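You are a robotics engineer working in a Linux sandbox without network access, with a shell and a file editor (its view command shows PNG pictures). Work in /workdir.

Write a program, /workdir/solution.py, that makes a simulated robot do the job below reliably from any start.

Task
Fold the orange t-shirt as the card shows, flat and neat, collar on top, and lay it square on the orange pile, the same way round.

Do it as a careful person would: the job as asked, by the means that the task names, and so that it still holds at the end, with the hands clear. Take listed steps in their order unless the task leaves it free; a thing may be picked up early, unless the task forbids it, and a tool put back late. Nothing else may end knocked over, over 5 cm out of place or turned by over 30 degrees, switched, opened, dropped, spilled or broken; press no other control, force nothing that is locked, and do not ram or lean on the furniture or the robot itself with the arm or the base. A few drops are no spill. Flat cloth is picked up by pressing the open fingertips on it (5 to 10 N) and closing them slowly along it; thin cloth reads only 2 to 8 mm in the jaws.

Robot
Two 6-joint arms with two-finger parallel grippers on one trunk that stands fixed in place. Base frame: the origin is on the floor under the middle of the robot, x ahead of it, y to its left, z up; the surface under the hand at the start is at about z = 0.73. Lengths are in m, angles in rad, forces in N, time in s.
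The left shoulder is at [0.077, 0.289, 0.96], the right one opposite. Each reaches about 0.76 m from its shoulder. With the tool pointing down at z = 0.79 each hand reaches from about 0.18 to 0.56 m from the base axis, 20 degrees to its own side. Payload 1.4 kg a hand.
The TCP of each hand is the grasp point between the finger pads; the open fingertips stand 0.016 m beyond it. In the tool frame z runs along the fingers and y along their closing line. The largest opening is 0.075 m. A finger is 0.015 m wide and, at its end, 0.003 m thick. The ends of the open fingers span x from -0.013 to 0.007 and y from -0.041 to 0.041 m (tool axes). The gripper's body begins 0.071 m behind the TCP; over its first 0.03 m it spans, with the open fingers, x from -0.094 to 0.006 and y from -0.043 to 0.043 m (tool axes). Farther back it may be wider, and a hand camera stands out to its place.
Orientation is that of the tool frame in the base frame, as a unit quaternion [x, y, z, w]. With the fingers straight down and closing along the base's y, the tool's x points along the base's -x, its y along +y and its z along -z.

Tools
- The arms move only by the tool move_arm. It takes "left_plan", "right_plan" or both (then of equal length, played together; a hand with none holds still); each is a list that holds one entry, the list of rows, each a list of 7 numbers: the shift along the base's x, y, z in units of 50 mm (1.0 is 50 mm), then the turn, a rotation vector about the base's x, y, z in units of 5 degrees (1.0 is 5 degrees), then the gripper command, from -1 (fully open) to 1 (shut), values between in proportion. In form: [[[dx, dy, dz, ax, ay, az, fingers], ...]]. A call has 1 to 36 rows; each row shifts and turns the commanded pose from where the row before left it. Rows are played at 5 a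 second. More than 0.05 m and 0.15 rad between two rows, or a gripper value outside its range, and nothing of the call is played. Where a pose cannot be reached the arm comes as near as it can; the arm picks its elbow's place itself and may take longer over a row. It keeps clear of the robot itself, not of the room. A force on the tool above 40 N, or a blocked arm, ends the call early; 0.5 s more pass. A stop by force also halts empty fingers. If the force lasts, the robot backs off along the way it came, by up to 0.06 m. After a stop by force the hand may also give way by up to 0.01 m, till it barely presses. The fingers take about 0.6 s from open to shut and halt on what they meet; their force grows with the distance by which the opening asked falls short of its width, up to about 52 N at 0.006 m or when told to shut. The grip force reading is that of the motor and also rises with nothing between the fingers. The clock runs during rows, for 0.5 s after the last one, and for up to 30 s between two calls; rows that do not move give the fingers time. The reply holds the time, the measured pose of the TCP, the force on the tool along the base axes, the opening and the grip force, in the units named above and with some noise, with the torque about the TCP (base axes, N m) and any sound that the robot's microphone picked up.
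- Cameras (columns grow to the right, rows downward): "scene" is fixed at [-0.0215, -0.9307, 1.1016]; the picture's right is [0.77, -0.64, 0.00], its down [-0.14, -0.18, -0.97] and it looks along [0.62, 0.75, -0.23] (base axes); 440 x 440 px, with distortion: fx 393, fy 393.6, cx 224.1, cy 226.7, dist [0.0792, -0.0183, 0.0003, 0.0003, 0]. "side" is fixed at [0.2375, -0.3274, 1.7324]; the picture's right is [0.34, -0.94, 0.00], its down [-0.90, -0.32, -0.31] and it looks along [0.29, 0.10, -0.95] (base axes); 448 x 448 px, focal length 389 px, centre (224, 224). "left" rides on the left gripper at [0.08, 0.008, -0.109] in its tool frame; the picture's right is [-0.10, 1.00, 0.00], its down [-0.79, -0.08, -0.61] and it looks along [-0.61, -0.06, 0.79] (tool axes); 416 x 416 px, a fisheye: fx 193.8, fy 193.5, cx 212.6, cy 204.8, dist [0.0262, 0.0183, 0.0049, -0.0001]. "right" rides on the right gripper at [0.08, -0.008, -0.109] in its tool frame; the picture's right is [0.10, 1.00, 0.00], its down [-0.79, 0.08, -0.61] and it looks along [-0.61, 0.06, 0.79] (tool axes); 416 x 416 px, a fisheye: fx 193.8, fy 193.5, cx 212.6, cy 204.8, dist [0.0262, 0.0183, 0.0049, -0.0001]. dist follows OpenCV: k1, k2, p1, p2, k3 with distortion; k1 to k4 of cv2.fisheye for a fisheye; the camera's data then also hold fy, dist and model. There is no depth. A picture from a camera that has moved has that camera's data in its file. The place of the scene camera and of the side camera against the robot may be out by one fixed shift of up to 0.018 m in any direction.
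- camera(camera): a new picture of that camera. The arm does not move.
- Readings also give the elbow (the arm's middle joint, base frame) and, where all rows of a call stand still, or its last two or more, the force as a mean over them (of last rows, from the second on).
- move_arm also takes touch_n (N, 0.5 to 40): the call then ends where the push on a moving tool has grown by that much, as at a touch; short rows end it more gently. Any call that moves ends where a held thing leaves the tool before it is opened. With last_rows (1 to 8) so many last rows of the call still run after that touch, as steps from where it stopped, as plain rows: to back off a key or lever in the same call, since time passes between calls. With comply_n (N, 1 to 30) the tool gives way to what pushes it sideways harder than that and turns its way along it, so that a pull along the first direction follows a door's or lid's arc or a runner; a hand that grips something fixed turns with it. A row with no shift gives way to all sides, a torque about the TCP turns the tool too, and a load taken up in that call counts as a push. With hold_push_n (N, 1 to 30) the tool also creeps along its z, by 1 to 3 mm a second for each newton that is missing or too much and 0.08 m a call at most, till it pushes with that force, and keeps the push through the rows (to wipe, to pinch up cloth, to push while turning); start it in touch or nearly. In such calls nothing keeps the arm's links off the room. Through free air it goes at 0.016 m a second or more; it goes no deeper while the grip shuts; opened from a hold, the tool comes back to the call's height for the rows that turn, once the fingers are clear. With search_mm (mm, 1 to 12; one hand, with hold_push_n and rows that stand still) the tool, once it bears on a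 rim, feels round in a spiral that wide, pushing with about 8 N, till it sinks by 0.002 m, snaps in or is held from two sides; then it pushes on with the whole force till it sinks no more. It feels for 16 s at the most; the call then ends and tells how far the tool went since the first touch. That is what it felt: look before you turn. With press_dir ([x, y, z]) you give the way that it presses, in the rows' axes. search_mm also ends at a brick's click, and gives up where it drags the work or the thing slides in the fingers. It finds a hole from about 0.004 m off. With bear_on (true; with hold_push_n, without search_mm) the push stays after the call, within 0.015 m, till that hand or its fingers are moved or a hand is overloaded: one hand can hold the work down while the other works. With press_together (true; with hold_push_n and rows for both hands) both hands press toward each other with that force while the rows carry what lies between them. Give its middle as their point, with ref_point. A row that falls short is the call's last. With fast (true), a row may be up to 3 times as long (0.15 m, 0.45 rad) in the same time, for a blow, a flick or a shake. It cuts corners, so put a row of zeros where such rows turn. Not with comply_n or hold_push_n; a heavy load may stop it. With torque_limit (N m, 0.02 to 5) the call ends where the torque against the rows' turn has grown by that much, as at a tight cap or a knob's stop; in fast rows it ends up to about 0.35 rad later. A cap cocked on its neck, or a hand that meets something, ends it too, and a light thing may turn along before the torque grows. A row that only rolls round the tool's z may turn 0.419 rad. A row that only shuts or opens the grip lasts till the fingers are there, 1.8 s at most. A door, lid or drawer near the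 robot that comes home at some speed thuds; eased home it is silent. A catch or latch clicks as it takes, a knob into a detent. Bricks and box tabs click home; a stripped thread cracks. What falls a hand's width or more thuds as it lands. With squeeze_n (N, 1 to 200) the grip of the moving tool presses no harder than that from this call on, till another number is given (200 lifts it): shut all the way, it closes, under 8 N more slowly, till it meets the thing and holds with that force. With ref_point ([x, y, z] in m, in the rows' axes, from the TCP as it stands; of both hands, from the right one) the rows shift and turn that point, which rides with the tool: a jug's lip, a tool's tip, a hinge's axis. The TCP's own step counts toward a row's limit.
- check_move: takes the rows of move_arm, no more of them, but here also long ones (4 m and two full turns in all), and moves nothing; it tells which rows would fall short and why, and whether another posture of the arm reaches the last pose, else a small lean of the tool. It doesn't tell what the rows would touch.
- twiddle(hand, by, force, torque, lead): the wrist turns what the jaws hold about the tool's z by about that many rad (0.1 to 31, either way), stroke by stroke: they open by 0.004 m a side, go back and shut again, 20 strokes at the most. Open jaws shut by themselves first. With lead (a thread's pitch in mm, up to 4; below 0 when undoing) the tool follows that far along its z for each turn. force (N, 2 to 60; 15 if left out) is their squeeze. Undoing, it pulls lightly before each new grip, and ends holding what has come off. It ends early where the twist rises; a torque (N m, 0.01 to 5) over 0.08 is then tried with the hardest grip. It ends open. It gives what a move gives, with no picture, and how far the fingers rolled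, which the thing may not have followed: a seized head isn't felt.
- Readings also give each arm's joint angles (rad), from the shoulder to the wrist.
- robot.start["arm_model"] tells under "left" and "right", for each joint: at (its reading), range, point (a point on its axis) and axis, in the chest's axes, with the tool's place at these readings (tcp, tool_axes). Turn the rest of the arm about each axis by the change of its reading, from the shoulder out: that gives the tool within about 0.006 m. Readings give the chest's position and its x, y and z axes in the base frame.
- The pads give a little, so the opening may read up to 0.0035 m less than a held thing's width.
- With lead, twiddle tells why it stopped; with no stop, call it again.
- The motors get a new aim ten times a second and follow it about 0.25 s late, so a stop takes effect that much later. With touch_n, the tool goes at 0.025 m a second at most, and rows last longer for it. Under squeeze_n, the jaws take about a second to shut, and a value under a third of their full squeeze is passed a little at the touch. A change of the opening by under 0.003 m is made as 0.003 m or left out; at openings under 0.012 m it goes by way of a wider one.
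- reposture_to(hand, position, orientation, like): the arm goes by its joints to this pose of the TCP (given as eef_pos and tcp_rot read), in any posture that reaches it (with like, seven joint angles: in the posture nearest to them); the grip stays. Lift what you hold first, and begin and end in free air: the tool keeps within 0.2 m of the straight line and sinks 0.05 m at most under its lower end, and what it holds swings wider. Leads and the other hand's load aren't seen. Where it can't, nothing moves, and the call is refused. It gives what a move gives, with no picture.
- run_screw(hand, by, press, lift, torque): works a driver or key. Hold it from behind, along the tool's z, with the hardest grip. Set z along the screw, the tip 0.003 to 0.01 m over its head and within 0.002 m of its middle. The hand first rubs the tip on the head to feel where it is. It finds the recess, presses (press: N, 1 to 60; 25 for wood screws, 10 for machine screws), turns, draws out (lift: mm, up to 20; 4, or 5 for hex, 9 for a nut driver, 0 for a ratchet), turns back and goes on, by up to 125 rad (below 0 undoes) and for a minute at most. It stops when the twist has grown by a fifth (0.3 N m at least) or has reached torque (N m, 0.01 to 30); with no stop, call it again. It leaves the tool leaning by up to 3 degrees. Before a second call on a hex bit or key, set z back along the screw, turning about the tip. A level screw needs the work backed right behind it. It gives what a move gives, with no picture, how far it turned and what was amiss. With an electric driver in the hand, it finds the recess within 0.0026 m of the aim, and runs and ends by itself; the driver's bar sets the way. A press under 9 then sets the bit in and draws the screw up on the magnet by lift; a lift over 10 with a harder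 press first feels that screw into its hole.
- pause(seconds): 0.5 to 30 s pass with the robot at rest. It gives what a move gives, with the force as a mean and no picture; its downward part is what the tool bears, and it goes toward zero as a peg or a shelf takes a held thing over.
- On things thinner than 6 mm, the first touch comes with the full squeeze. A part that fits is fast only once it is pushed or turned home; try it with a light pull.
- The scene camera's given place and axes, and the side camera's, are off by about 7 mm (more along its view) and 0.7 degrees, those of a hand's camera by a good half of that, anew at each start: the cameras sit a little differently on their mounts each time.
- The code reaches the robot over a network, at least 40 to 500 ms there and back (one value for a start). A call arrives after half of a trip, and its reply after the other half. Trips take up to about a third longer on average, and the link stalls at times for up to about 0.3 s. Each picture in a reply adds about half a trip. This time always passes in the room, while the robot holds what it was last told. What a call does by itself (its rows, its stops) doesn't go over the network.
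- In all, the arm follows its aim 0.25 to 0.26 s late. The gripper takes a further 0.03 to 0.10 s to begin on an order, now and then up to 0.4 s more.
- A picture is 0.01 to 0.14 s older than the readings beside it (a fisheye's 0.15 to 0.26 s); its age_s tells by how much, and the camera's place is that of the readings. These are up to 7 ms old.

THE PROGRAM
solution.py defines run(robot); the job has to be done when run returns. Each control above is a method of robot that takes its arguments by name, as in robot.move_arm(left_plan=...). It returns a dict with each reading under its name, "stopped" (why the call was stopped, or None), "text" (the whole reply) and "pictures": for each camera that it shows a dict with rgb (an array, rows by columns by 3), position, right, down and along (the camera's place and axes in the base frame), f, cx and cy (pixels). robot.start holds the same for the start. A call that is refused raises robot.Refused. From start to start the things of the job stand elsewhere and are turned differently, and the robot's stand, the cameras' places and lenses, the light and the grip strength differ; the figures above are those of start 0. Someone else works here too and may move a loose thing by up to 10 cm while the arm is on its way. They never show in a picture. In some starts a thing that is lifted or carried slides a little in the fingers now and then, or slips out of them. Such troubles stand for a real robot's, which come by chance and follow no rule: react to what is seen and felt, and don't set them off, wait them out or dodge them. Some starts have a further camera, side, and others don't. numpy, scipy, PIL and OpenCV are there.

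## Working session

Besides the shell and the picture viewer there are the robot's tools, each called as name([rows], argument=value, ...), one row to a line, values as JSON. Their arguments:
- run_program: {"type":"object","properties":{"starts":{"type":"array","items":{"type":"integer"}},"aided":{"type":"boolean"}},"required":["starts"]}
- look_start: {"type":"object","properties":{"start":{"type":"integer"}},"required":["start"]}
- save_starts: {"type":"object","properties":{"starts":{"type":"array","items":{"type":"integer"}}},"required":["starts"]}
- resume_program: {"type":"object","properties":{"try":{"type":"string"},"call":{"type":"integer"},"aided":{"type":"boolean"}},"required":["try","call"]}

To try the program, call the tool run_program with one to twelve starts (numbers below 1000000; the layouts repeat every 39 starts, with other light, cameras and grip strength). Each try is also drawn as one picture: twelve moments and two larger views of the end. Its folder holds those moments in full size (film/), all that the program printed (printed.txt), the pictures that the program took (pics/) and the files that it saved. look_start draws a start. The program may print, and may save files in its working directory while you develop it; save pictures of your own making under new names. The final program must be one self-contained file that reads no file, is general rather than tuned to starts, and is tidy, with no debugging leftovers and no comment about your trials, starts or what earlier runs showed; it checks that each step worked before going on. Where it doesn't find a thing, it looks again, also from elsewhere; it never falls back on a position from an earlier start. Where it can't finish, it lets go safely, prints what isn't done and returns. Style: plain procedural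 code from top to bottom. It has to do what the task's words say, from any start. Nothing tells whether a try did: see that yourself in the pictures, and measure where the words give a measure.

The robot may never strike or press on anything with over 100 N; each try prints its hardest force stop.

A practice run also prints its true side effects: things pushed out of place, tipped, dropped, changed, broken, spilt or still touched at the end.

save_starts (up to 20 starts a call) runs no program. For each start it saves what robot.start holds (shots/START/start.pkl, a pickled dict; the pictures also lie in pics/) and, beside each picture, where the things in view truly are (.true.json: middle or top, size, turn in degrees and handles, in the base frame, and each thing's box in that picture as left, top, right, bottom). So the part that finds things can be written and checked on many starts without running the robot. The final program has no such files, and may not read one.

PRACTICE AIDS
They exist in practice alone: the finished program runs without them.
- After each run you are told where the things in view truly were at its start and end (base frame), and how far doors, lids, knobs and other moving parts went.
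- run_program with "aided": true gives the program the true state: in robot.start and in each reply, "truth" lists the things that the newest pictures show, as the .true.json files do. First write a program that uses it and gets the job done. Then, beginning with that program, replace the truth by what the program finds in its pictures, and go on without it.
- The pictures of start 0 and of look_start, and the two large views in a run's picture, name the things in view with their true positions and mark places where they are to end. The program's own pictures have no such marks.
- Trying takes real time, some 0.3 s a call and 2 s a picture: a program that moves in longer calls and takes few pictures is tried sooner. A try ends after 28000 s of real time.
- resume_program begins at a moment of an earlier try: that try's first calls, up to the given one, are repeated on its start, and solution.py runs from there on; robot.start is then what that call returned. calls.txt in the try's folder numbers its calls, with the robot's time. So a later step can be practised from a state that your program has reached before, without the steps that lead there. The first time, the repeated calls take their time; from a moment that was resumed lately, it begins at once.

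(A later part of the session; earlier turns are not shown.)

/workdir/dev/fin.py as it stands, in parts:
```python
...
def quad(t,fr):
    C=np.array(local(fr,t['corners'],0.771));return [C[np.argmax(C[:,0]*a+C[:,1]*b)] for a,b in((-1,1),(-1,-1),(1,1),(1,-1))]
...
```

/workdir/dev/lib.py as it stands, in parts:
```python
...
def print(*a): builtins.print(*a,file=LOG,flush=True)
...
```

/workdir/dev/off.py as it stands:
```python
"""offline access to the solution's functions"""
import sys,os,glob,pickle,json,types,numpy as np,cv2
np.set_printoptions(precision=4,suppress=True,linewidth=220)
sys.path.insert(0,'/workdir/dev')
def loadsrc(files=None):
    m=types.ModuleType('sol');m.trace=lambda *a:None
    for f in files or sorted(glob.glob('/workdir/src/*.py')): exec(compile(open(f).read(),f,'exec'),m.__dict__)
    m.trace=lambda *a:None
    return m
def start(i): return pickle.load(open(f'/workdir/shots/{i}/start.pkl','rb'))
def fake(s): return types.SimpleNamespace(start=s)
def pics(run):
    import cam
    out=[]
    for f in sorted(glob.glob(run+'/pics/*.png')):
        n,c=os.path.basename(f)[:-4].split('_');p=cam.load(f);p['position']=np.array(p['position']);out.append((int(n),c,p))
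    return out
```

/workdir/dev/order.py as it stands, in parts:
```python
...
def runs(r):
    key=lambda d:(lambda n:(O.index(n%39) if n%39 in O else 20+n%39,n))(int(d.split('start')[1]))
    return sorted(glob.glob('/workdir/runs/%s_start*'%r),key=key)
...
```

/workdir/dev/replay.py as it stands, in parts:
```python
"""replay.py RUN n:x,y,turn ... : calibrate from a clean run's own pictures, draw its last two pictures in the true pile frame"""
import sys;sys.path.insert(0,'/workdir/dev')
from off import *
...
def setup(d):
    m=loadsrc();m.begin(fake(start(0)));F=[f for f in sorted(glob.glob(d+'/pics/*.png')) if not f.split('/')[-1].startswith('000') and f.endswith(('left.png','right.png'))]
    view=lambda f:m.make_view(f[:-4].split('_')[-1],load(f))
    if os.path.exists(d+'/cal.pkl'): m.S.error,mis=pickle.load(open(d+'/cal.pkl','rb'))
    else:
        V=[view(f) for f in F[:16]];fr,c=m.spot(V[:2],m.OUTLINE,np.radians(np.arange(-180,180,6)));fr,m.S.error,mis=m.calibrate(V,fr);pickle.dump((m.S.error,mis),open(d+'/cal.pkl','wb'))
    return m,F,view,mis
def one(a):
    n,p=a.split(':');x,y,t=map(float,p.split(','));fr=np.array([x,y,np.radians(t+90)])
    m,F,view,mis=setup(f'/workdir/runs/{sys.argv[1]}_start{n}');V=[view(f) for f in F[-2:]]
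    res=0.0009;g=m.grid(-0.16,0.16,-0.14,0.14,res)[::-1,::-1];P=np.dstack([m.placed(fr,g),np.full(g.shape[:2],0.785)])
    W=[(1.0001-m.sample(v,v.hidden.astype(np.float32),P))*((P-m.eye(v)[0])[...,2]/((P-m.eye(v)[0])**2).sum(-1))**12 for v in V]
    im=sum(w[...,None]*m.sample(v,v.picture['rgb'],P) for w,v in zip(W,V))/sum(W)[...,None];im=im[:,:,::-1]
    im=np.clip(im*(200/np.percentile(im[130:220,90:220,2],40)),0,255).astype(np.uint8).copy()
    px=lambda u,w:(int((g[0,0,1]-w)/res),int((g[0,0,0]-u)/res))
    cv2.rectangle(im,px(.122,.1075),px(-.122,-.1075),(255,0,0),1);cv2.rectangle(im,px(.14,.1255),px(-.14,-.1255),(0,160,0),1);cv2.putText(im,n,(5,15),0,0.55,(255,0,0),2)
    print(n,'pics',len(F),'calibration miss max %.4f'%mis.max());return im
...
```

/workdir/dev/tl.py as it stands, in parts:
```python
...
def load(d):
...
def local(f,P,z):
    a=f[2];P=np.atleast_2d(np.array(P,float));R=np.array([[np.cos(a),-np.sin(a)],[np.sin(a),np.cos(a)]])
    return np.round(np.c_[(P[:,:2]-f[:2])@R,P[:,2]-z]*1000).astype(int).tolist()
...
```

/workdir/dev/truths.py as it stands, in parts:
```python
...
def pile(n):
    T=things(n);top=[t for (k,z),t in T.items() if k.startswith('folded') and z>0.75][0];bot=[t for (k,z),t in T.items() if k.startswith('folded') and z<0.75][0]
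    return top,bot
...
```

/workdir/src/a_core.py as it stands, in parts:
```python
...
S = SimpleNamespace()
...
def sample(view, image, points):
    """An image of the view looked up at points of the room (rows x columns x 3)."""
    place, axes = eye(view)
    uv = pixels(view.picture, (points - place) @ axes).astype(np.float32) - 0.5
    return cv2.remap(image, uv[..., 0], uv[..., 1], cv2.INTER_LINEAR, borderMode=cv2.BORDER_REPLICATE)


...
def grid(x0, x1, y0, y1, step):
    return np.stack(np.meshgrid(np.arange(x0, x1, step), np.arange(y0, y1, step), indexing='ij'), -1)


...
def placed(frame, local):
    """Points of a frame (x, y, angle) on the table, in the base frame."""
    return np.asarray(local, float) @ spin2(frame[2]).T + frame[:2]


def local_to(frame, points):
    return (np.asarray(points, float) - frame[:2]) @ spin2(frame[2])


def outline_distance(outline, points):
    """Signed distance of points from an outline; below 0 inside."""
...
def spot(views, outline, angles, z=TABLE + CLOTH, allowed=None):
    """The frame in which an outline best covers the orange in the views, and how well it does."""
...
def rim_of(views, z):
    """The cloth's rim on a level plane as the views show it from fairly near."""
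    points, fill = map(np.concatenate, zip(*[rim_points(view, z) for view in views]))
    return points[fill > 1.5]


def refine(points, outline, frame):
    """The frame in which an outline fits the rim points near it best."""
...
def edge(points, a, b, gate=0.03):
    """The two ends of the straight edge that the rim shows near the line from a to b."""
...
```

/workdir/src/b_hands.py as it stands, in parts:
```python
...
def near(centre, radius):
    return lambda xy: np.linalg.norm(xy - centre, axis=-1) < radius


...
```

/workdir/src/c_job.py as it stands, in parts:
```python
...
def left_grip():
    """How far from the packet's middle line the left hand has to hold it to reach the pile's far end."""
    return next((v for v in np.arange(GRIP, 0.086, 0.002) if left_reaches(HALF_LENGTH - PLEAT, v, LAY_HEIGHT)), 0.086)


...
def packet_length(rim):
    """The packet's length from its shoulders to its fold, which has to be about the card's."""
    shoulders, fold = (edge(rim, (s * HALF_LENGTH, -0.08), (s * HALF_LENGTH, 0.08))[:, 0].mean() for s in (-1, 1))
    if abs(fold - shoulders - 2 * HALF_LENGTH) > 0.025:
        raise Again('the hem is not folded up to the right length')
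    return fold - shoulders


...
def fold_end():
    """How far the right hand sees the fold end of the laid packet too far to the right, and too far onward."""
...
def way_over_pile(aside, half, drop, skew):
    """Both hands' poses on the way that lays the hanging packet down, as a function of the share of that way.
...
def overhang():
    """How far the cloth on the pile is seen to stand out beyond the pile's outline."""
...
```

View /tmp/a.png

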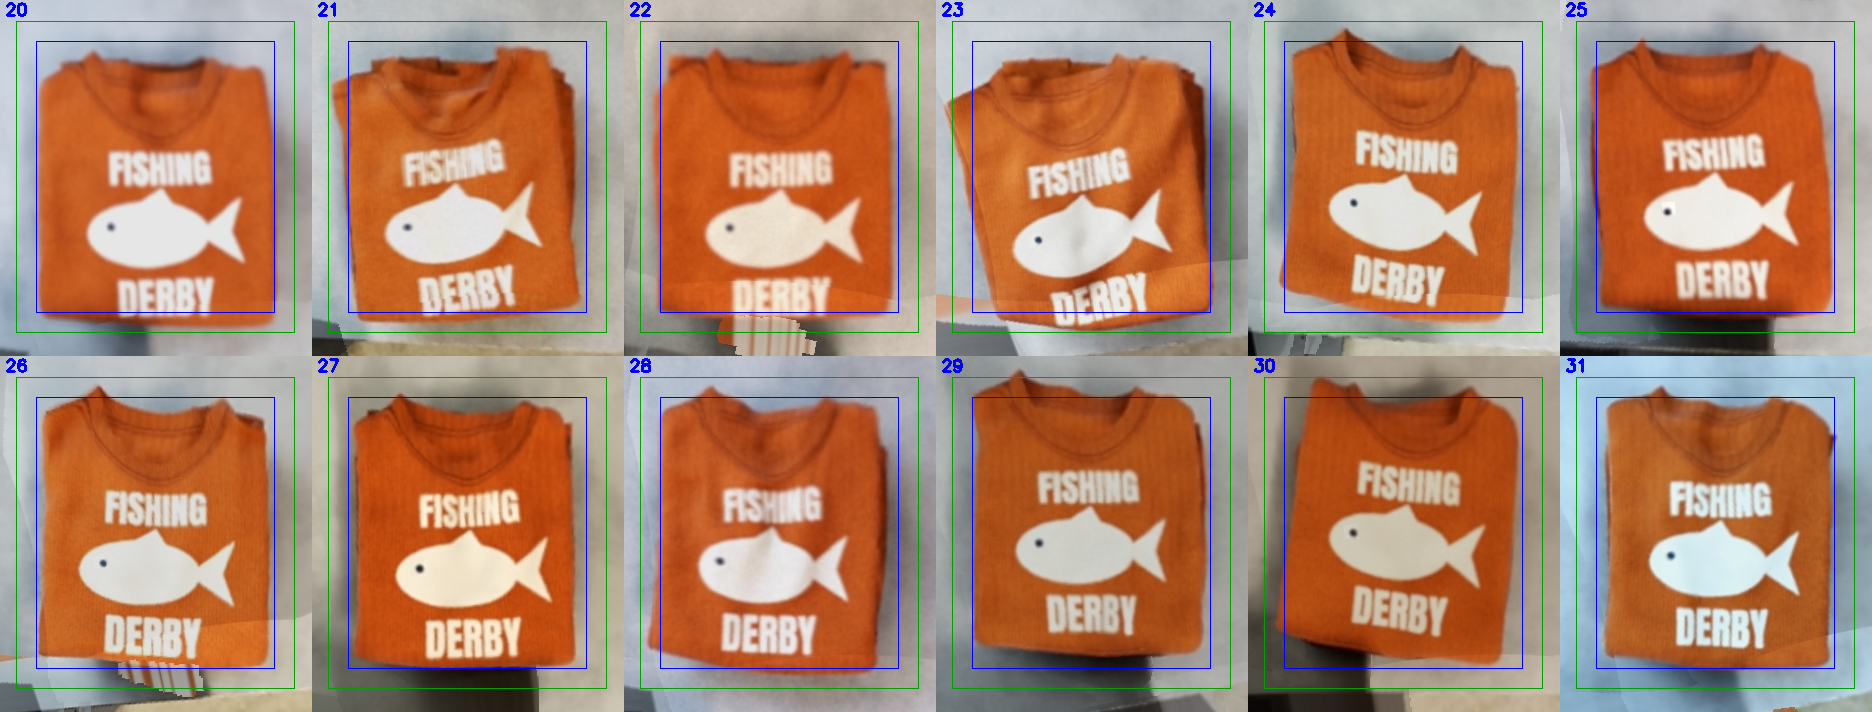

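```bash
cd /workdir && cat > dev/relay.py <<'EOF'
"""relay.py RUN starts: sequence of pictures, pile estimate, fold_end readings of a clean run"""
import sys;sys.path.insert(0,'/workdir/dev')
from replay import *
for n in sys.argv[2:]:
    d=f'/workdir/runs/{sys.argv[1]}_start{n}';m,F,view,mis=setup(d)
    seq=''.join(f[:-4].split('_')[-1][0] for f in F);k=seq.rindex('lr')
    V=[view(f) for f in F[k-2:k]];fr,c=m.spot(V,m.PILE,np.radians(np.arange(-44,45,4)),m.PILE_RIM,lambda xy:xy[...,1]<-0.24);m.S.pile=m.refine(m.rim_of(V,m.PILE_RIM),m.PILE,fr)
    out=[]
    for f in F[k+2:-2]:
        m.take=lambda *a:[view(f)];out.append('(%.4f %.4f)'%m.fold_end())
    m.look_at_pile=lambda:[view(f) for f in F[-2:]]
    g=m.left_grip();half=(g+0.072)/2+0.002;aside=(g-0.072)/2+0.002;w=m.way_over_pile(aside,half,0.177,0.004);a,b=[m.local_to(m.S.pile,w(t)['left'][0][:2]) for t in(0,1)]
    print(n,seq[16:].replace('lr','.'),'pile',m.S.pile[:2],'%.0f'%np.degrees(m.S.pile[2]),*out,'over %.4f'%m.overhang(),'grip %.3f'%g,'left from',a,'to',b,'z %.3f'%w(1)['left'][0][2])
EOF
python3 dev/relay.py 027 20 21 22 23 24 25 26 27 28 29 30 31
```

```text
20 .................rr.rrr pile [ 0.3228 -0.4069] -3 (0.0060 -0.0030) over 0.0135 grip 0.072 left from [-0.1474  0.076 ] to [0.0645 0.076 ] z 0.794
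21 .................rr.rrr pile [ 0.3558 -0.4883] -0 (-0.0010 0.0060) over 0.0260 grip 0.086 left from [-0.155  0.09 ] to [0.0513 0.0994] z 0.811
22 .................rr.rrr pile [ 0.3828 -0.2991] 8 (-0.0000 0.0030) over 0.0140 grip 0.072 left from [-0.155  0.076] to [0.0645 0.076 ] z 0.794
23 .................rr.rrr pile [ 0.3648 -0.493 ] -10 (0.0040 -0.0090) over 0.0380 grip 0.086 left from [-0.155  0.09 ] to [0.025  0.0982] z 0.841
24 .................rr.rrr pile [ 0.4005 -0.3352] 1 (-0.0070 0.0015) over 0.0175 grip 0.072 left from [-0.155  0.076] to [0.0645 0.076 ] z 0.794
25 .....................rr.rrrr pile [ 0.313  -0.3202] 2 (0.0100 -0.0020) (0.0070 -0.0060) over 0.0100 grip 0.072 left from [-0.1383  0.076 ] to [0.0645 0.076 ] z 0.794
26 .....................rr.rrr pile [ 0.3576 -0.3553] -6 (-0.0030 0.0020) over 0.0175 grip 0.072 left from [-0.155  0.076] to [0.0645 0.076 ] z 0.794
27 ...................rr.rrr pile [ 0.3299 -0.3278] -3 (-0.0070 0.0060) over 0.0095 grip 0.072 left from [-0.1548  0.076 ] to [0.0645 0.076 ] z 0.794
28 .................rr.rrr pile [ 0.3878 -0.4539] -2 (-0.0090 0.0030) over 0.0175 grip 0.086 left from [-0.155  0.09 ] to [0.0579 0.0997] z 0.803
29 ...................rr.rrr pile [ 0.3114 -0.368 ] -7 (0.0040 0.0040) over 0.0415 grip 0.072 left from [-0.1309  0.076 ] to [0.0645 0.076 ] z 0.794
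30 ...................rr.rrr pile [ 0.2994 -0.4355] -3 (-0.0000 0.0020) over 0.0255 grip 0.072 left from [-0.1235  0.076 ] to [0.0645 0.076 ] z 0.794
31 ...................rr.rrr pile [ 0.3298 -0.406 ] -14 (0.0010 0.0020) over 0.0175 grip 0.072 left from [-0.1443  0.076 ] to [0.0645 0.076 ] z 0.794
```

View /workdir/runs/027_start29/film.png

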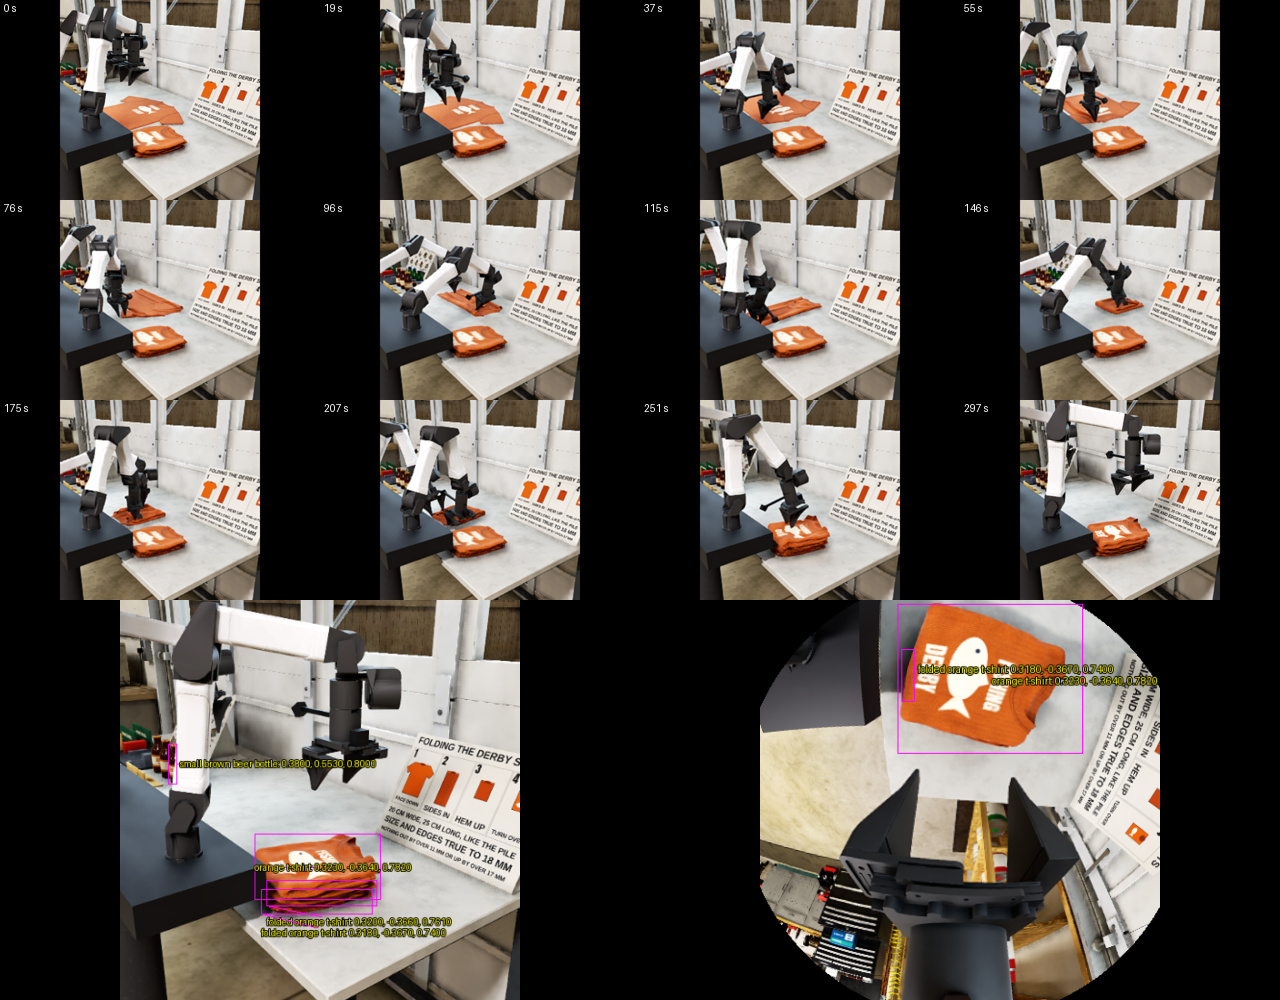

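```bash
cd /workdir && cat dev/tl.py | head -30; cat > dev/drift.py <<'EOF'
import sys;sys.path.insert(0,'/workdir/dev')
from tl import *
import fin
for run in sys.argv[1].split(','):
  for d in order.runs(run):
    n=int(d.split('start')[1]);T=load(d);tp=truths.pile(n)[0];p0=np.r_[tp['centre'][:2],np.radians(tp['yaw']+90)];s='%d x %.3f yaw %3d'%(n,p0[0],np.degrees(p0[2]))
    for k in('carry0','laid','end0','end1','end2'):
        t=T.get(k)
        if not t: s+=' | -';continue
        q=fin.quad(t,p0);pl=t.get('pile',p0)
        s+=' | %s p%2d f%4d c%3d n%3d t%2d'%(k[-2:],local(p0,np.r_[pl[:2],0],0)[0][0],(q[0][0]+q[1][0])/2,local(p0,t['centre'],0)[0][0],local(p0,t['neck'],0)[0][0],t['top_z']*1e3-771) if k!='carry0' else ' | p%2d'%local(p0,np.r_[pl[:2],0],0)[0][0]
    print(s)
EOF
python3 dev/drift.py 025,026
```

```text
"""truth records of a run by snap name; car/lai/end in the pile's frame, others in the shirt's found frame"""
import sys,glob,re,ast,numpy as np
sys.path.insert(0,'/workdir/dev');import truths,order
np.set_printoptions(precision=3,suppress=True,linewidth=250)
def load(d):
    T={};pile=None;fr=None;L=open(d+'/log.txt').read().split('\n')
    for l in L:
        if l.startswith('SEE'): fr=np.array(re.findall(r'\[([^\]]*)\]',l)[1].split(),float)
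        if l.startswith('   truth'): t=ast.literal_eval(l.split('truth',1)[1].strip());t['frame']=fr;T[t['snap']]=t
    for l in L:
        if l.startswith('   pile'):
            k=l.split()[1];c=ast.literal_eval(re.search(r'\[.*\]',l).group(0))
            if k in T: T[k]['pile']=np.r_[c[:2],np.radians(float(l.split()[-1])+90)]
    return T
def var(d): return ([l.strip()[4:] for l in open(d+'/log.txt') if l.startswith('VAR')]+[''])[0]
def local(f,P,z):
    a=f[2];P=np.atleast_2d(np.array(P,float));R=np.array([[np.cos(a),-np.sin(a)],[np.sin(a),np.cos(a)]])
    return np.round(np.c_[(P[:,:2]-f[:2])@R,P[:,2]-z]*1000).astype(int).tolist()
if __name__=='__main__':
    for d in order.runs(sys.argv[1]):
        n=int(d.split('start')[1]);T=load(d);print(n,var(d))
        tp=truths.pile(n)[0];p0=np.r_[tp['centre'][:2],np.radians(tp['yaw']+90)]
        for k in sys.argv[2:]:
            t=T.get(k)
            if not t: continue
            on=k[:3] in('car','lai','end','mid');fr=t.get('pile',p0) if on else t['frame']
            f=lambda P:local(fr,P,0.771 if on else 0.73);s=lambda x:str(x).replace(' ','')
            print('   ',k,'corn',s([c[:2] for c in f(t['corners'])]),'own',s(f(t['own_corners'])),'neck',s(f(t['neck'])[0]),'top',t['top_z'],*(['pile moved',s(np.round((fr-p0)*[1e3,1e3,57.3]).astype(int).tolist())] if on else []))
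204 x 0.391 yaw  13 | p 0 | id p 7 f-117 c-25 n 29 t53 | d0 p 7 f-117 c-20 n 97 t39 | d1 p 7 f-117 c-20 n 97 t39 | d2 p 7 f-120 c-20 n 97 t26
207 x 0.317 yaw   1 | p 0 | id p 1 f-120 c-25 n 33 t60 | d0 p 1 f-121 c-20 n 99 t32 | d1 p 1 f-121 c-20 n 99 t32 | d2 p 1 f-123 c-21 n 99 t27
209 x 0.330 yaw  14 | p 0 | id p 3 f-125 c-23 n 37 t50 | d0 p 3 f-126 c-19 n102 t40 | d1 p 3 f-126 c-18 n103 t39 | d2 p 3 f-124 c-19 n102 t27
203 x 0.394 yaw  14 | p 0 | id p 0 f-116 c-28 n 23 t54 | d0 p 0 f-115 c-24 n 97 t39 | d1 p 0 f-115 c-23 n 97 t39 | d2 p 0 f-116 c-24 n 97 t30
210 x 0.317 yaw   5 | p 0 | id p 0 f-109 c-23 n 27 t58 | d0 p 0 f-109 c-17 n101 t41 | d1 p 0 f-109 c-17 n101 t41 | d2 p 0 f-113 c-17 n101 t31
214 x 0.347 yaw  -1 | p 0 | id p 1 f-123 c-25 n 27 t66 | d0 p 1 f-121 c-17 n101 t34 | d1 p 1 f-121 c-17 n101 t33 | d2 p 1 f-121 c-17 n101 t28
195 x 0.345 yaw   2 | p 0 | id p 1 f-128 c-25 n 31 t53 | d0 p 1 f-129 c-21 n102 t42 | d1 p 1 f-129 c-20 n100 t36 | d2 p 1 f-128 c-20 n102 t29
205 x 0.381 yaw   8 | p 0 | id p 0 f -99 c -6 n 31 t71 | d0 p 0 f -98 c  4 n 94 t50 | d1 p 0 f -90 c 12 n107 t37 | d2 p 0 f -58 c 39 n139 t39
198 x 0.372 yaw  -5 | p 1 | id p 3 f-122 c-23 n 37 t51 | d0 p 4 f-123 c-20 n 99 t31 | d1 p 4 f-123 c-20 n 99 t31 | d2 p 4 f-123 c-20 n100 t27
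206 x 0.449 yaw  12 | p 0 | id p 0 f-112 c-16 n 26 t68 | d0 p 0 f-111 c -8 n107 t45 | d1 p 0 f-111 c -7 n108 t41 | d2 p 0 f-109 c -8 n107 t27
196 x 0.351 yaw  21 | p 0 | id p 0 f-119 c-22 n 36 t60 | d0 p 6 f-113 c-10 n103 t46 | d1 p 6 f-113 c-10 n105 t35 | d2 p 6 f-115 c-10 n107 t27
211 x 0.370 yaw  -1 | p 0 | id p 1 f-113 c-20 n 26 t67 | d0 p 1 f-113 c-11 n100 t39 | d1 p 1 f-113 c-11 n100 t39 | d2 p 1 f-115 c-11 n100 t28
243 x 0.391 yaw  13 | p 0 | id p 2 f-132 c-32 n 30 t53 | d0 p 3 f-132 c-28 n 92 t40 | d1 p 3 f-132 c-28 n 92 t41 | d2 p 3 f-133 c-26 n 94 t29
248 x 0.330 yaw  14 | p 0 | id p 4 f-116 c-17 n 41 t54 | d0 p 4 f-112 c -8 n120 t40 | d1 p 4 f-112 c -8 n119 t32 | d2 p 4 f-117 c-10 n118 t28
249 x 0.317 yaw   5 | p 0 | id p 0 f-116 c-24 n 25 t58 | d0 p 0 f-115 c-19 n 97 t46 | d1 p 0 f-116 c-19 n 97 t45 | d2 p 0 f-115 c-18 n 98 t30
244 x 0.381 yaw   8 | p 0 | id p 0 f-116 c-19 n 31 t73 | d0 p 0 f-116 c-14 n 57 t49 | d1 p 0 f-112 c-10 n 97 t43 | d2 p 0 f-116 c-12 n101 t36
236 x 0.327 yaw   7 | p 0 | id p 1 f-122 c-29 n 27 t50 | d0 p 1 f-121 c-24 n 98 t40 | d1 p 1 f-121 c-24 n 98 t40 | d2 p 1 f-122 c-23 n100 t32
238 x 0.333 yaw -14 | p 0 | id p 1 f-124 c-23 n 35 t51 | d0 p 2 f-122 c-17 n106 t39 | d1 p 2 f-122 c-17 n106 t38 | d2 p 2 f-122 c-17 n108 t28
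239 x 0.330 yaw   9 | p 0 | id p 0 f-120 c-26 n 29 t51 | d0 p 0 f-119 c-20 n100 t37 | d1 p 0 f-119 c-20 n100 t37 | d2 p 0 f-122 c-20 n102 t30
240 x 0.336 yaw  -9 | p 0 | id p 2 f-117 c-18 n 34 t59 | d0 p 2 f-115 c -9 n109 t33 | d1 p 2 f-115 c -9 n109 t31 | d2 p 2 f-117 c -9 n108 t26
241 x 0.369 yaw  -1 | p 0 | id p 0 f-122 c-21 n 22 t62 | d0 p 0 f-122 c-16 n104 t42 | d1 p 0 f-122 c-16 n104 t41 | d2 p 0 f-123 c-15 n104 t31
247 x 0.383 yaw  14 | p 0 | id p 0 f-109 c-15 n 29 t75 | d0 p 0 f-110 c -8 n105 t40 | d1 p 0 f-108 c -7 n105 t36 | d2 p 0 f-109 c -8 n105 t33
251 x 0.316 yaw  -1 | p 0 | id p 0 f-119 c-16 n 36 t51 | d0 p 0 f-119 c-11 n107 t51 | d1 p 0 f-119 c-11 n107 t41 | d2 p 0 f-120 c-11 n108 t30
252 x 0.317 yaw   2 | p 0 | id p 3 f-126 c-27 n 35 t55 | d0 p 3 f-123 c-21 n102 t49 | d1 p 3 f-123 c-21 n102 t39 | d2 p 3 f-122 c-21 n104 t30
```

```bash
cd /workdir && for n in 205 211; do echo $n; awk '/snap.: .end0/{f=1} f' runs/025_start$n/log.txt | grep -E "^  t=" | head -16 | cut -c1-150; done; tail -32 runs/027_start29/calls.txt | tr '\n' ';'; echo; tail -32 runs/027_start30/calls.txt | tr '\n' ';'; ls runs/027_start29/film runs/027_start30/film | tr '\n' ' '
```

```text
205
  t=240.1 w=1757 r [ 0.5161 -0.4158  0.8413] err[ 5 -2  0] F[-1  0 -2] w0.0471 g0 
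  t=244.8 w=1795 r [ 0.5192 -0.464   0.8407] err[ 3 -2  0] F[-1  0 -2] w0.0471 g0 
  t=257.4 w=1878 r [ 0.3151 -0.5681  0.8308] err[ 1 -4  0] F[ 0  2 -2] w0.0439 g0 
  t=268.7 w=1987 r [ 0.3836 -0.5595  0.8318] err[ 3 -3  1] F[-1  0 -2] w0.0439 g0 
  t=279.9 w=2076 r [ 0.4509 -0.5523  0.8324] err[ 1 -3  1] F[ 0  0 -1] w0.0439 g0 
  t=282.9 w=2078 r [ 0.4075 -0.4651  0.938 ] err[ 2 -1  2] F[ 4 -2  1] w0.0746 g0 
  t=284.9 w=2081 r [ 0.5162 -0.4661  0.9286] err[ 2  3 -3] F[-9  2 -4] w0.0746 g0 
  t=287.3 w=2084 r [ 0.5608 -0.5862  0.9467] err[-2 -3  2] F[-3  2  0] w0.0746 g0 
  t=289.6 w=2087 r [ 0.4293 -0.567   0.9279] err[ 2 -2 -2] F[-5  6 -2] w0.0746 g0 
  t=291.3 w=2090 r [ 0.462  -0.5056  0.9158] err[ 4  6 -3] F[ 2 -1  0] w0.0746 g0 
  t=294.0 w=2096 r [ 0.4449 -0.4775  0.9849] err[ 3 -1  0] F[ 7 -2  2] w0.0746 g0 
  t=298.2 w=2100 r [ 0.3791 -0.5352  0.983 ] err[-3  1 -2] F[ 5 -4  3] w0.0746 g0 
211
  t=238.2 w=1734 r [ 0.5021 -0.398   0.8412] err[0 0 0] F[ 0 -1 -3] w0.0474 g0 
  t=242.9 w=1764 r [ 0.5032 -0.4475  0.8421] err[ 4 -2  1] F[ 1  0 -2] w0.0474 g0 
  t=255.6 w=1870 r [ 0.2874 -0.5186  0.8328] err[ 3 -2  2] F[ 1  1 -1] w0.0444 g0 
  t=266.9 w=1971 r [ 0.3506 -0.522   0.8304] err[ 0 -3 -1] F[ 0  1 -1] w0.0444 g0 
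  t=278.1 w=2057 r [ 0.4214 -0.5255  0.8296] err[ 0 -3 -1] F[ 1  0 -1] w0.0444 g0 
  t=281.3 w=2061 r [ 0.3955 -0.4215  0.938 ] err[-1  0  3] F[ 5 -1  1] w0.0750 g0 
  t=283.3 w=2065 r [ 0.5139 -0.427   0.9275] err[-2  1  0] F[-8  2 -1] w0.0750 g0 
  t=285.4 w=2069 r [ 0.5226 -0.5506  0.934 ] err[-2 -5  4] F[-5  2 -1] w0.0750 g0 
  t=287.5 w=2072 r [ 0.3909 -0.517   0.9215] err[-2  0 -3] F[ 5 -4  2] w0.0750 g0 
  t=289.4 w=2075 r [ 0.4427 -0.4718  0.9184] err[ 2  3 -1] F[-6  3 -2] w0.0750 g0 
  t=292.1 w=2082 r [ 0.4212 -0.4378  0.9836] err[-4  2 -1] F[ 4 -1  3] w0.0750 g0 
  t=296.3 w=2088 r [ 0.3634 -0.501   0.9834] err[-1 -1 -2] F[ 4 -3  1] w0.0750 g0 
126 192.7 s move_arm;127 196.7 s move_arm;128 196.8 s camera;129 200.8 s move_arm;130 200.9 s camera;131 203.0 s move_arm;132 205.4 s move_arm;133 205.5 s camera;134 205.6 s camera;135 207.1 s move_arm;136 208.1 s move_arm;137 209.7 s move_arm;138 222.4 s move_arm;139 224.0 s move_arm;140 230.3 s move_arm;141 232.4 s move_arm;142 236.8 s move_arm;143 236.9 s camera;144 239.8 s move_arm;145 242.9 s move_arm;146 250.8 s move_arm;147 253.2 s move_arm;148 261.2 s move_arm;149 266.0 s move_arm;150 273.9 s move_arm;151 277.3 s move_arm;152 285.1 s move_arm;153 288.5 s move_arm;154 292.9 s move_arm;155 293.0 s camera;156 297.1 s move_arm;157 297.2 s camera;
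128 227.4 s move_arm;129 227.7 s camera;130 232.0 s move_arm;131 232.3 s camera;132 235.0 s move_arm;133 237.6 s move_arm;134 237.8 s camera;135 238.2 s camera;136 239.9 s move_arm;137 241.1 s move_arm;138 242.9 s move_arm;139 255.8 s move_arm;140 257.7 s move_arm;141 264.7 s move_arm;142 267.0 s move_arm;143 268.3 s move_arm;144 272.8 s move_arm;145 273.0 s camera;146 276.9 s move_arm;147 280.9 s move_arm;148 289.0 s move_arm;149 291.8 s move_arm;150 300.1 s move_arm;151 305.1 s move_arm;152 313.2 s move_arm;153 317.0 s move_arm;154 325.0 s move_arm;155 328.8 s move_arm;156 333.3 s move_arm;157 333.6 s camera;158 338.1 s move_arm;159 338.4 s camera;runs/027_start29/film: 00_0s.png 01_19s.png 02_37s.png 03_55s.png 04_76s.png 05_96s.png 06_115s.png 07_146s.png 08_175s.png 09_207s.png 10_251s.png 11_297s.png  runs/027_start30/film: 00_0s.png 01_20s.png 02_38s.png 03_62s.png 04_81s.png 05_104s.png 06_126s.png 07_156s.png 08_188s.png 09_235s.png 10_289s.png 11_339s.png 
```

```bash
cd /workdir && python3 - <<'EOF'
import cv2,glob,numpy as np
rows=[]
for n in (29,30,23,21):
    F=sorted(glob.glob(f'runs/027_start{n}/film/*.png'))[-3:]
    ims=[cv2.imread(f) for f in F];print([i.shape for i in ims])
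    P=sorted(glob.glob(f'runs/027_start{n}/pics/*_right.png'))[-3:-2]
    rows.append(np.hstack([cv2.resize(i,(480,480),interpolation=cv2.INTER_CUBIC) for i in [i[i.shape[0]*2//5:i.shape[0]*9//10,i.shape[1]//5:i.shape[1]*7//10] for i in ims]+[cv2.imread(P[0])]]))
cv2.imwrite('/tmp/a.png',np.vstack(rows))
EOF
```

```text
[(400, 640, 3), (400, 640, 3), (400, 640, 3)]
[(400, 640, 3), (400, 640, 3), (400, 640, 3)]
[(400, 640, 3), (400, 640, 3), (400, 640, 3)]
[(400, 640, 3), (400, 640, 3), (400, 640, 3)]
```

View /tmp/a.png

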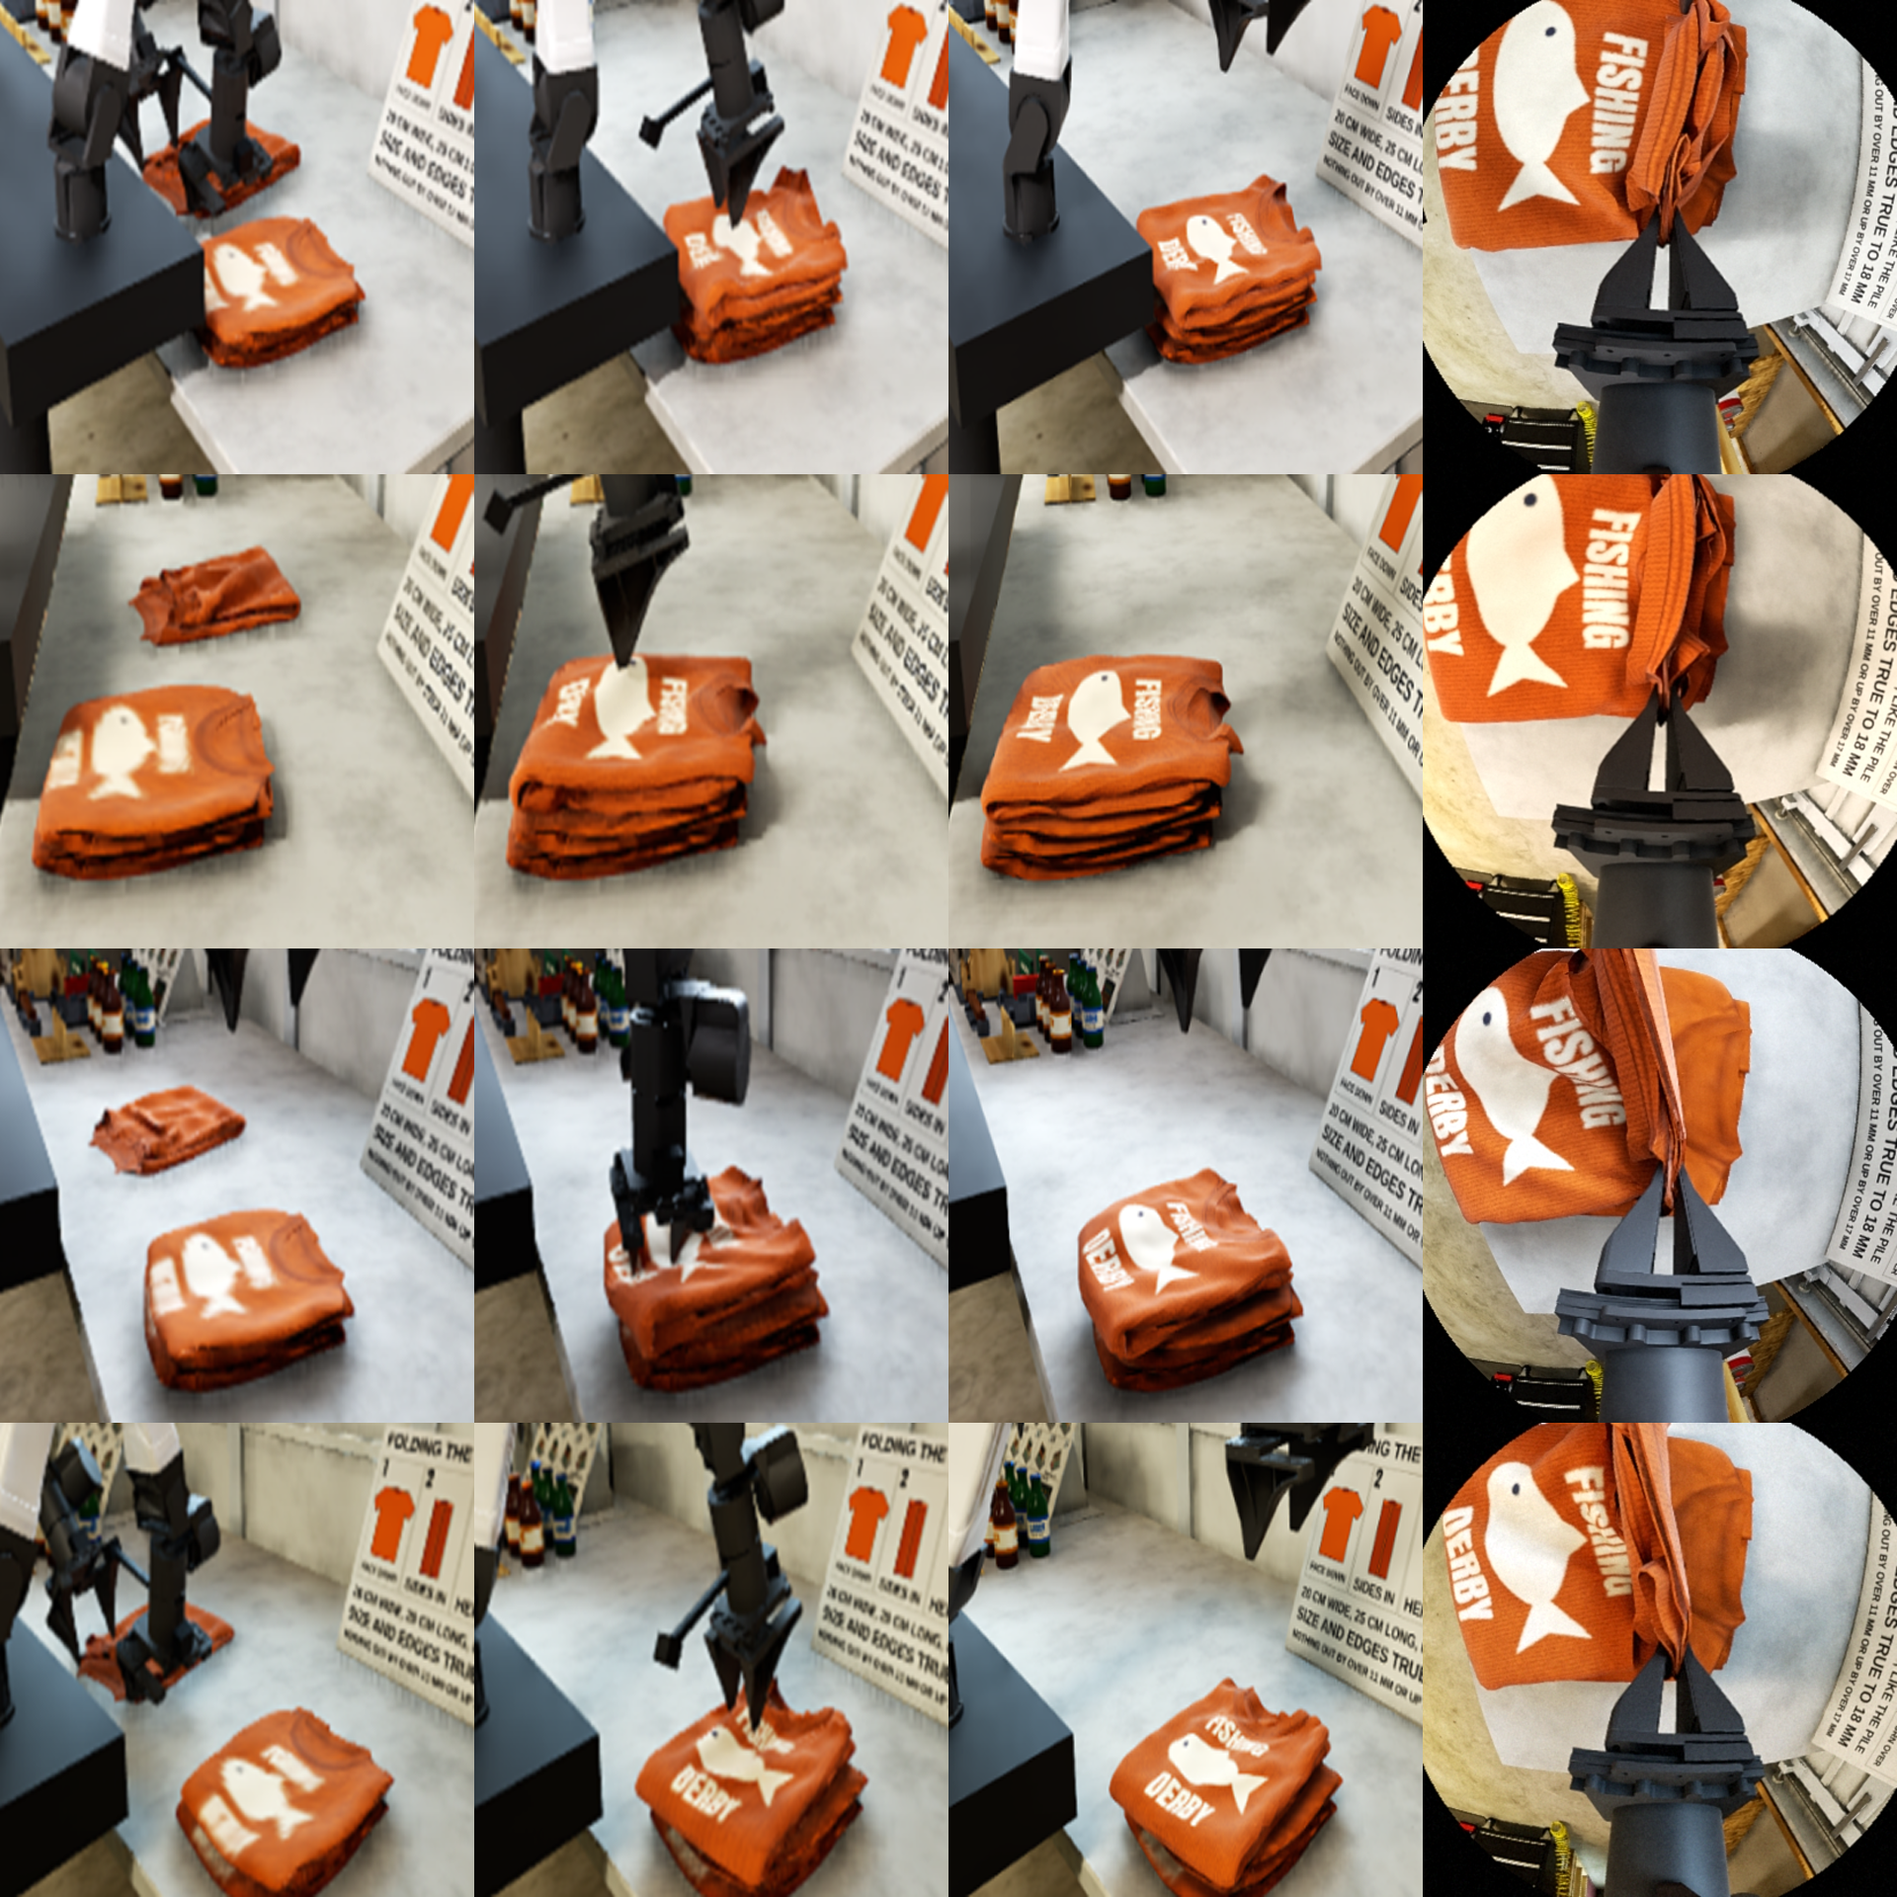

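```bash
cd /workdir && cat > dev/plen2.py <<'EOF'
import sys;sys.path.insert(0,'/workdir/dev')
from replay import *
NECK=dict(zip(range(20,32),[96,88,99,89,109,114,109,110,113,125,126,116]));CEN=dict(zip(range(20,32),[-24,-17,-16,-23,-9,-13,-7,-6,-4,3,4,-5]));ims=[]
for n in range(20,32):
    d=f'/workdir/runs/027_start{n}';m,F,view,mis=setup(d)
    seq=''.join(f[:-4].split('_')[-1][0] for f in F);k=seq.rindex('lr')
    V=[view(f) for f in F[k-4:k-2]];fr,c=m.spot(V,m.PACKET,np.radians(np.arange(-24,57,4)),m.PACKET_RIM,m.near((0.415,0),0.15));rim=m.rim_of(V,m.PACKET_RIM);fr=m.refine(rim,m.PACKET,fr);rim=m.local_to(fr,rim);rim=rim[np.abs(m.outline_distance(m.PACKET,rim))<0.06]
    sh=[np.median(rim[(rim[:,0]<-0.08)&(np.abs(rim[:,1]-v)<0.008),0]) for v in(0.072,-0.072)];fold=m.edge(rim,(0.12,-0.08),(0.12,0.08))[:,0].mean()
    print(n,seq[16:].replace('lr','.'),'length %.0f'%(1e3*m.packet_length(rim)),'shoulders %.0f %.0f'%tuple(1e3*(fold-np.array(sh))),'neck',NECK[n],'centre',CEN[n],fr)
    g=m.grid(-0.16,0.16,-0.14,0.14,0.0009)[::-1,::-1];P=np.dstack([m.placed(fr,g),np.full(g.shape[:2],0.741)]);im=m.sample(V[1],V[1].picture['rgb'],P)[:,:,::-1].copy();cv2.putText(im,str(n),(5,15),0,0.55,(255,0,0),2);ims.append(im)
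cv2.imwrite('/tmp/a.png',np.vstack([np.hstack(ims[i:i+6]) for i in range(0,len(ims),6)]))
EOF
python3 dev/plen2.py
```

```text
20 .................rr.rrr length 237 shoulders 235 237 neck 96 centre -24 [ 0.4199 -0.0467  0.1297]
21 .................rr.rrr length 240 shoulders 241 239 neck 88 centre -17 [ 0.4185 -0.0523  0.1368]
22 .................rr.rrr length 236 shoulders 232 236 neck 99 centre -16 [0.4196 0.0083 0.2016]
23 .................rr.rrr length 242 shoulders 244 237 neck 89 centre -23 [ 0.4189 -0.0501  0.1546]
24 .................rr.rrr length 239 shoulders 242 234 neck 109 centre -9 [ 0.4202 -0.0294  0.139 ]
25 .....................rr.rrrr length 240 shoulders 241 238 neck 114 centre -13 [ 0.4225 -0.0132  0.1517]
26 .....................rr.rrr length 235 shoulders 233 233 neck 109 centre -7 [ 0.4234 -0.0412  0.1215]
27 ...................rr.rrr length 240 shoulders 236 241 neck 110 centre -6 [ 0.4176 -0.0182  0.1764]
28 .................rr.rrr length 241 shoulders 243 239 neck 113 centre -4 [ 0.4192 -0.0518  0.1267]
29 ...................rr.rrr length 240 shoulders 239 238 neck 125 centre 3 [ 0.4215 -0.0515  0.122 ]
30 ...................rr.rrr length 250 shoulders 249 249 neck 126 centre 4 [ 0.4193 -0.0509  0.1146]
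31 ...................rr.rrr length 248 shoulders 248 246 neck 116 centre -5 [ 0.4193 -0.0447  0.1745]
```

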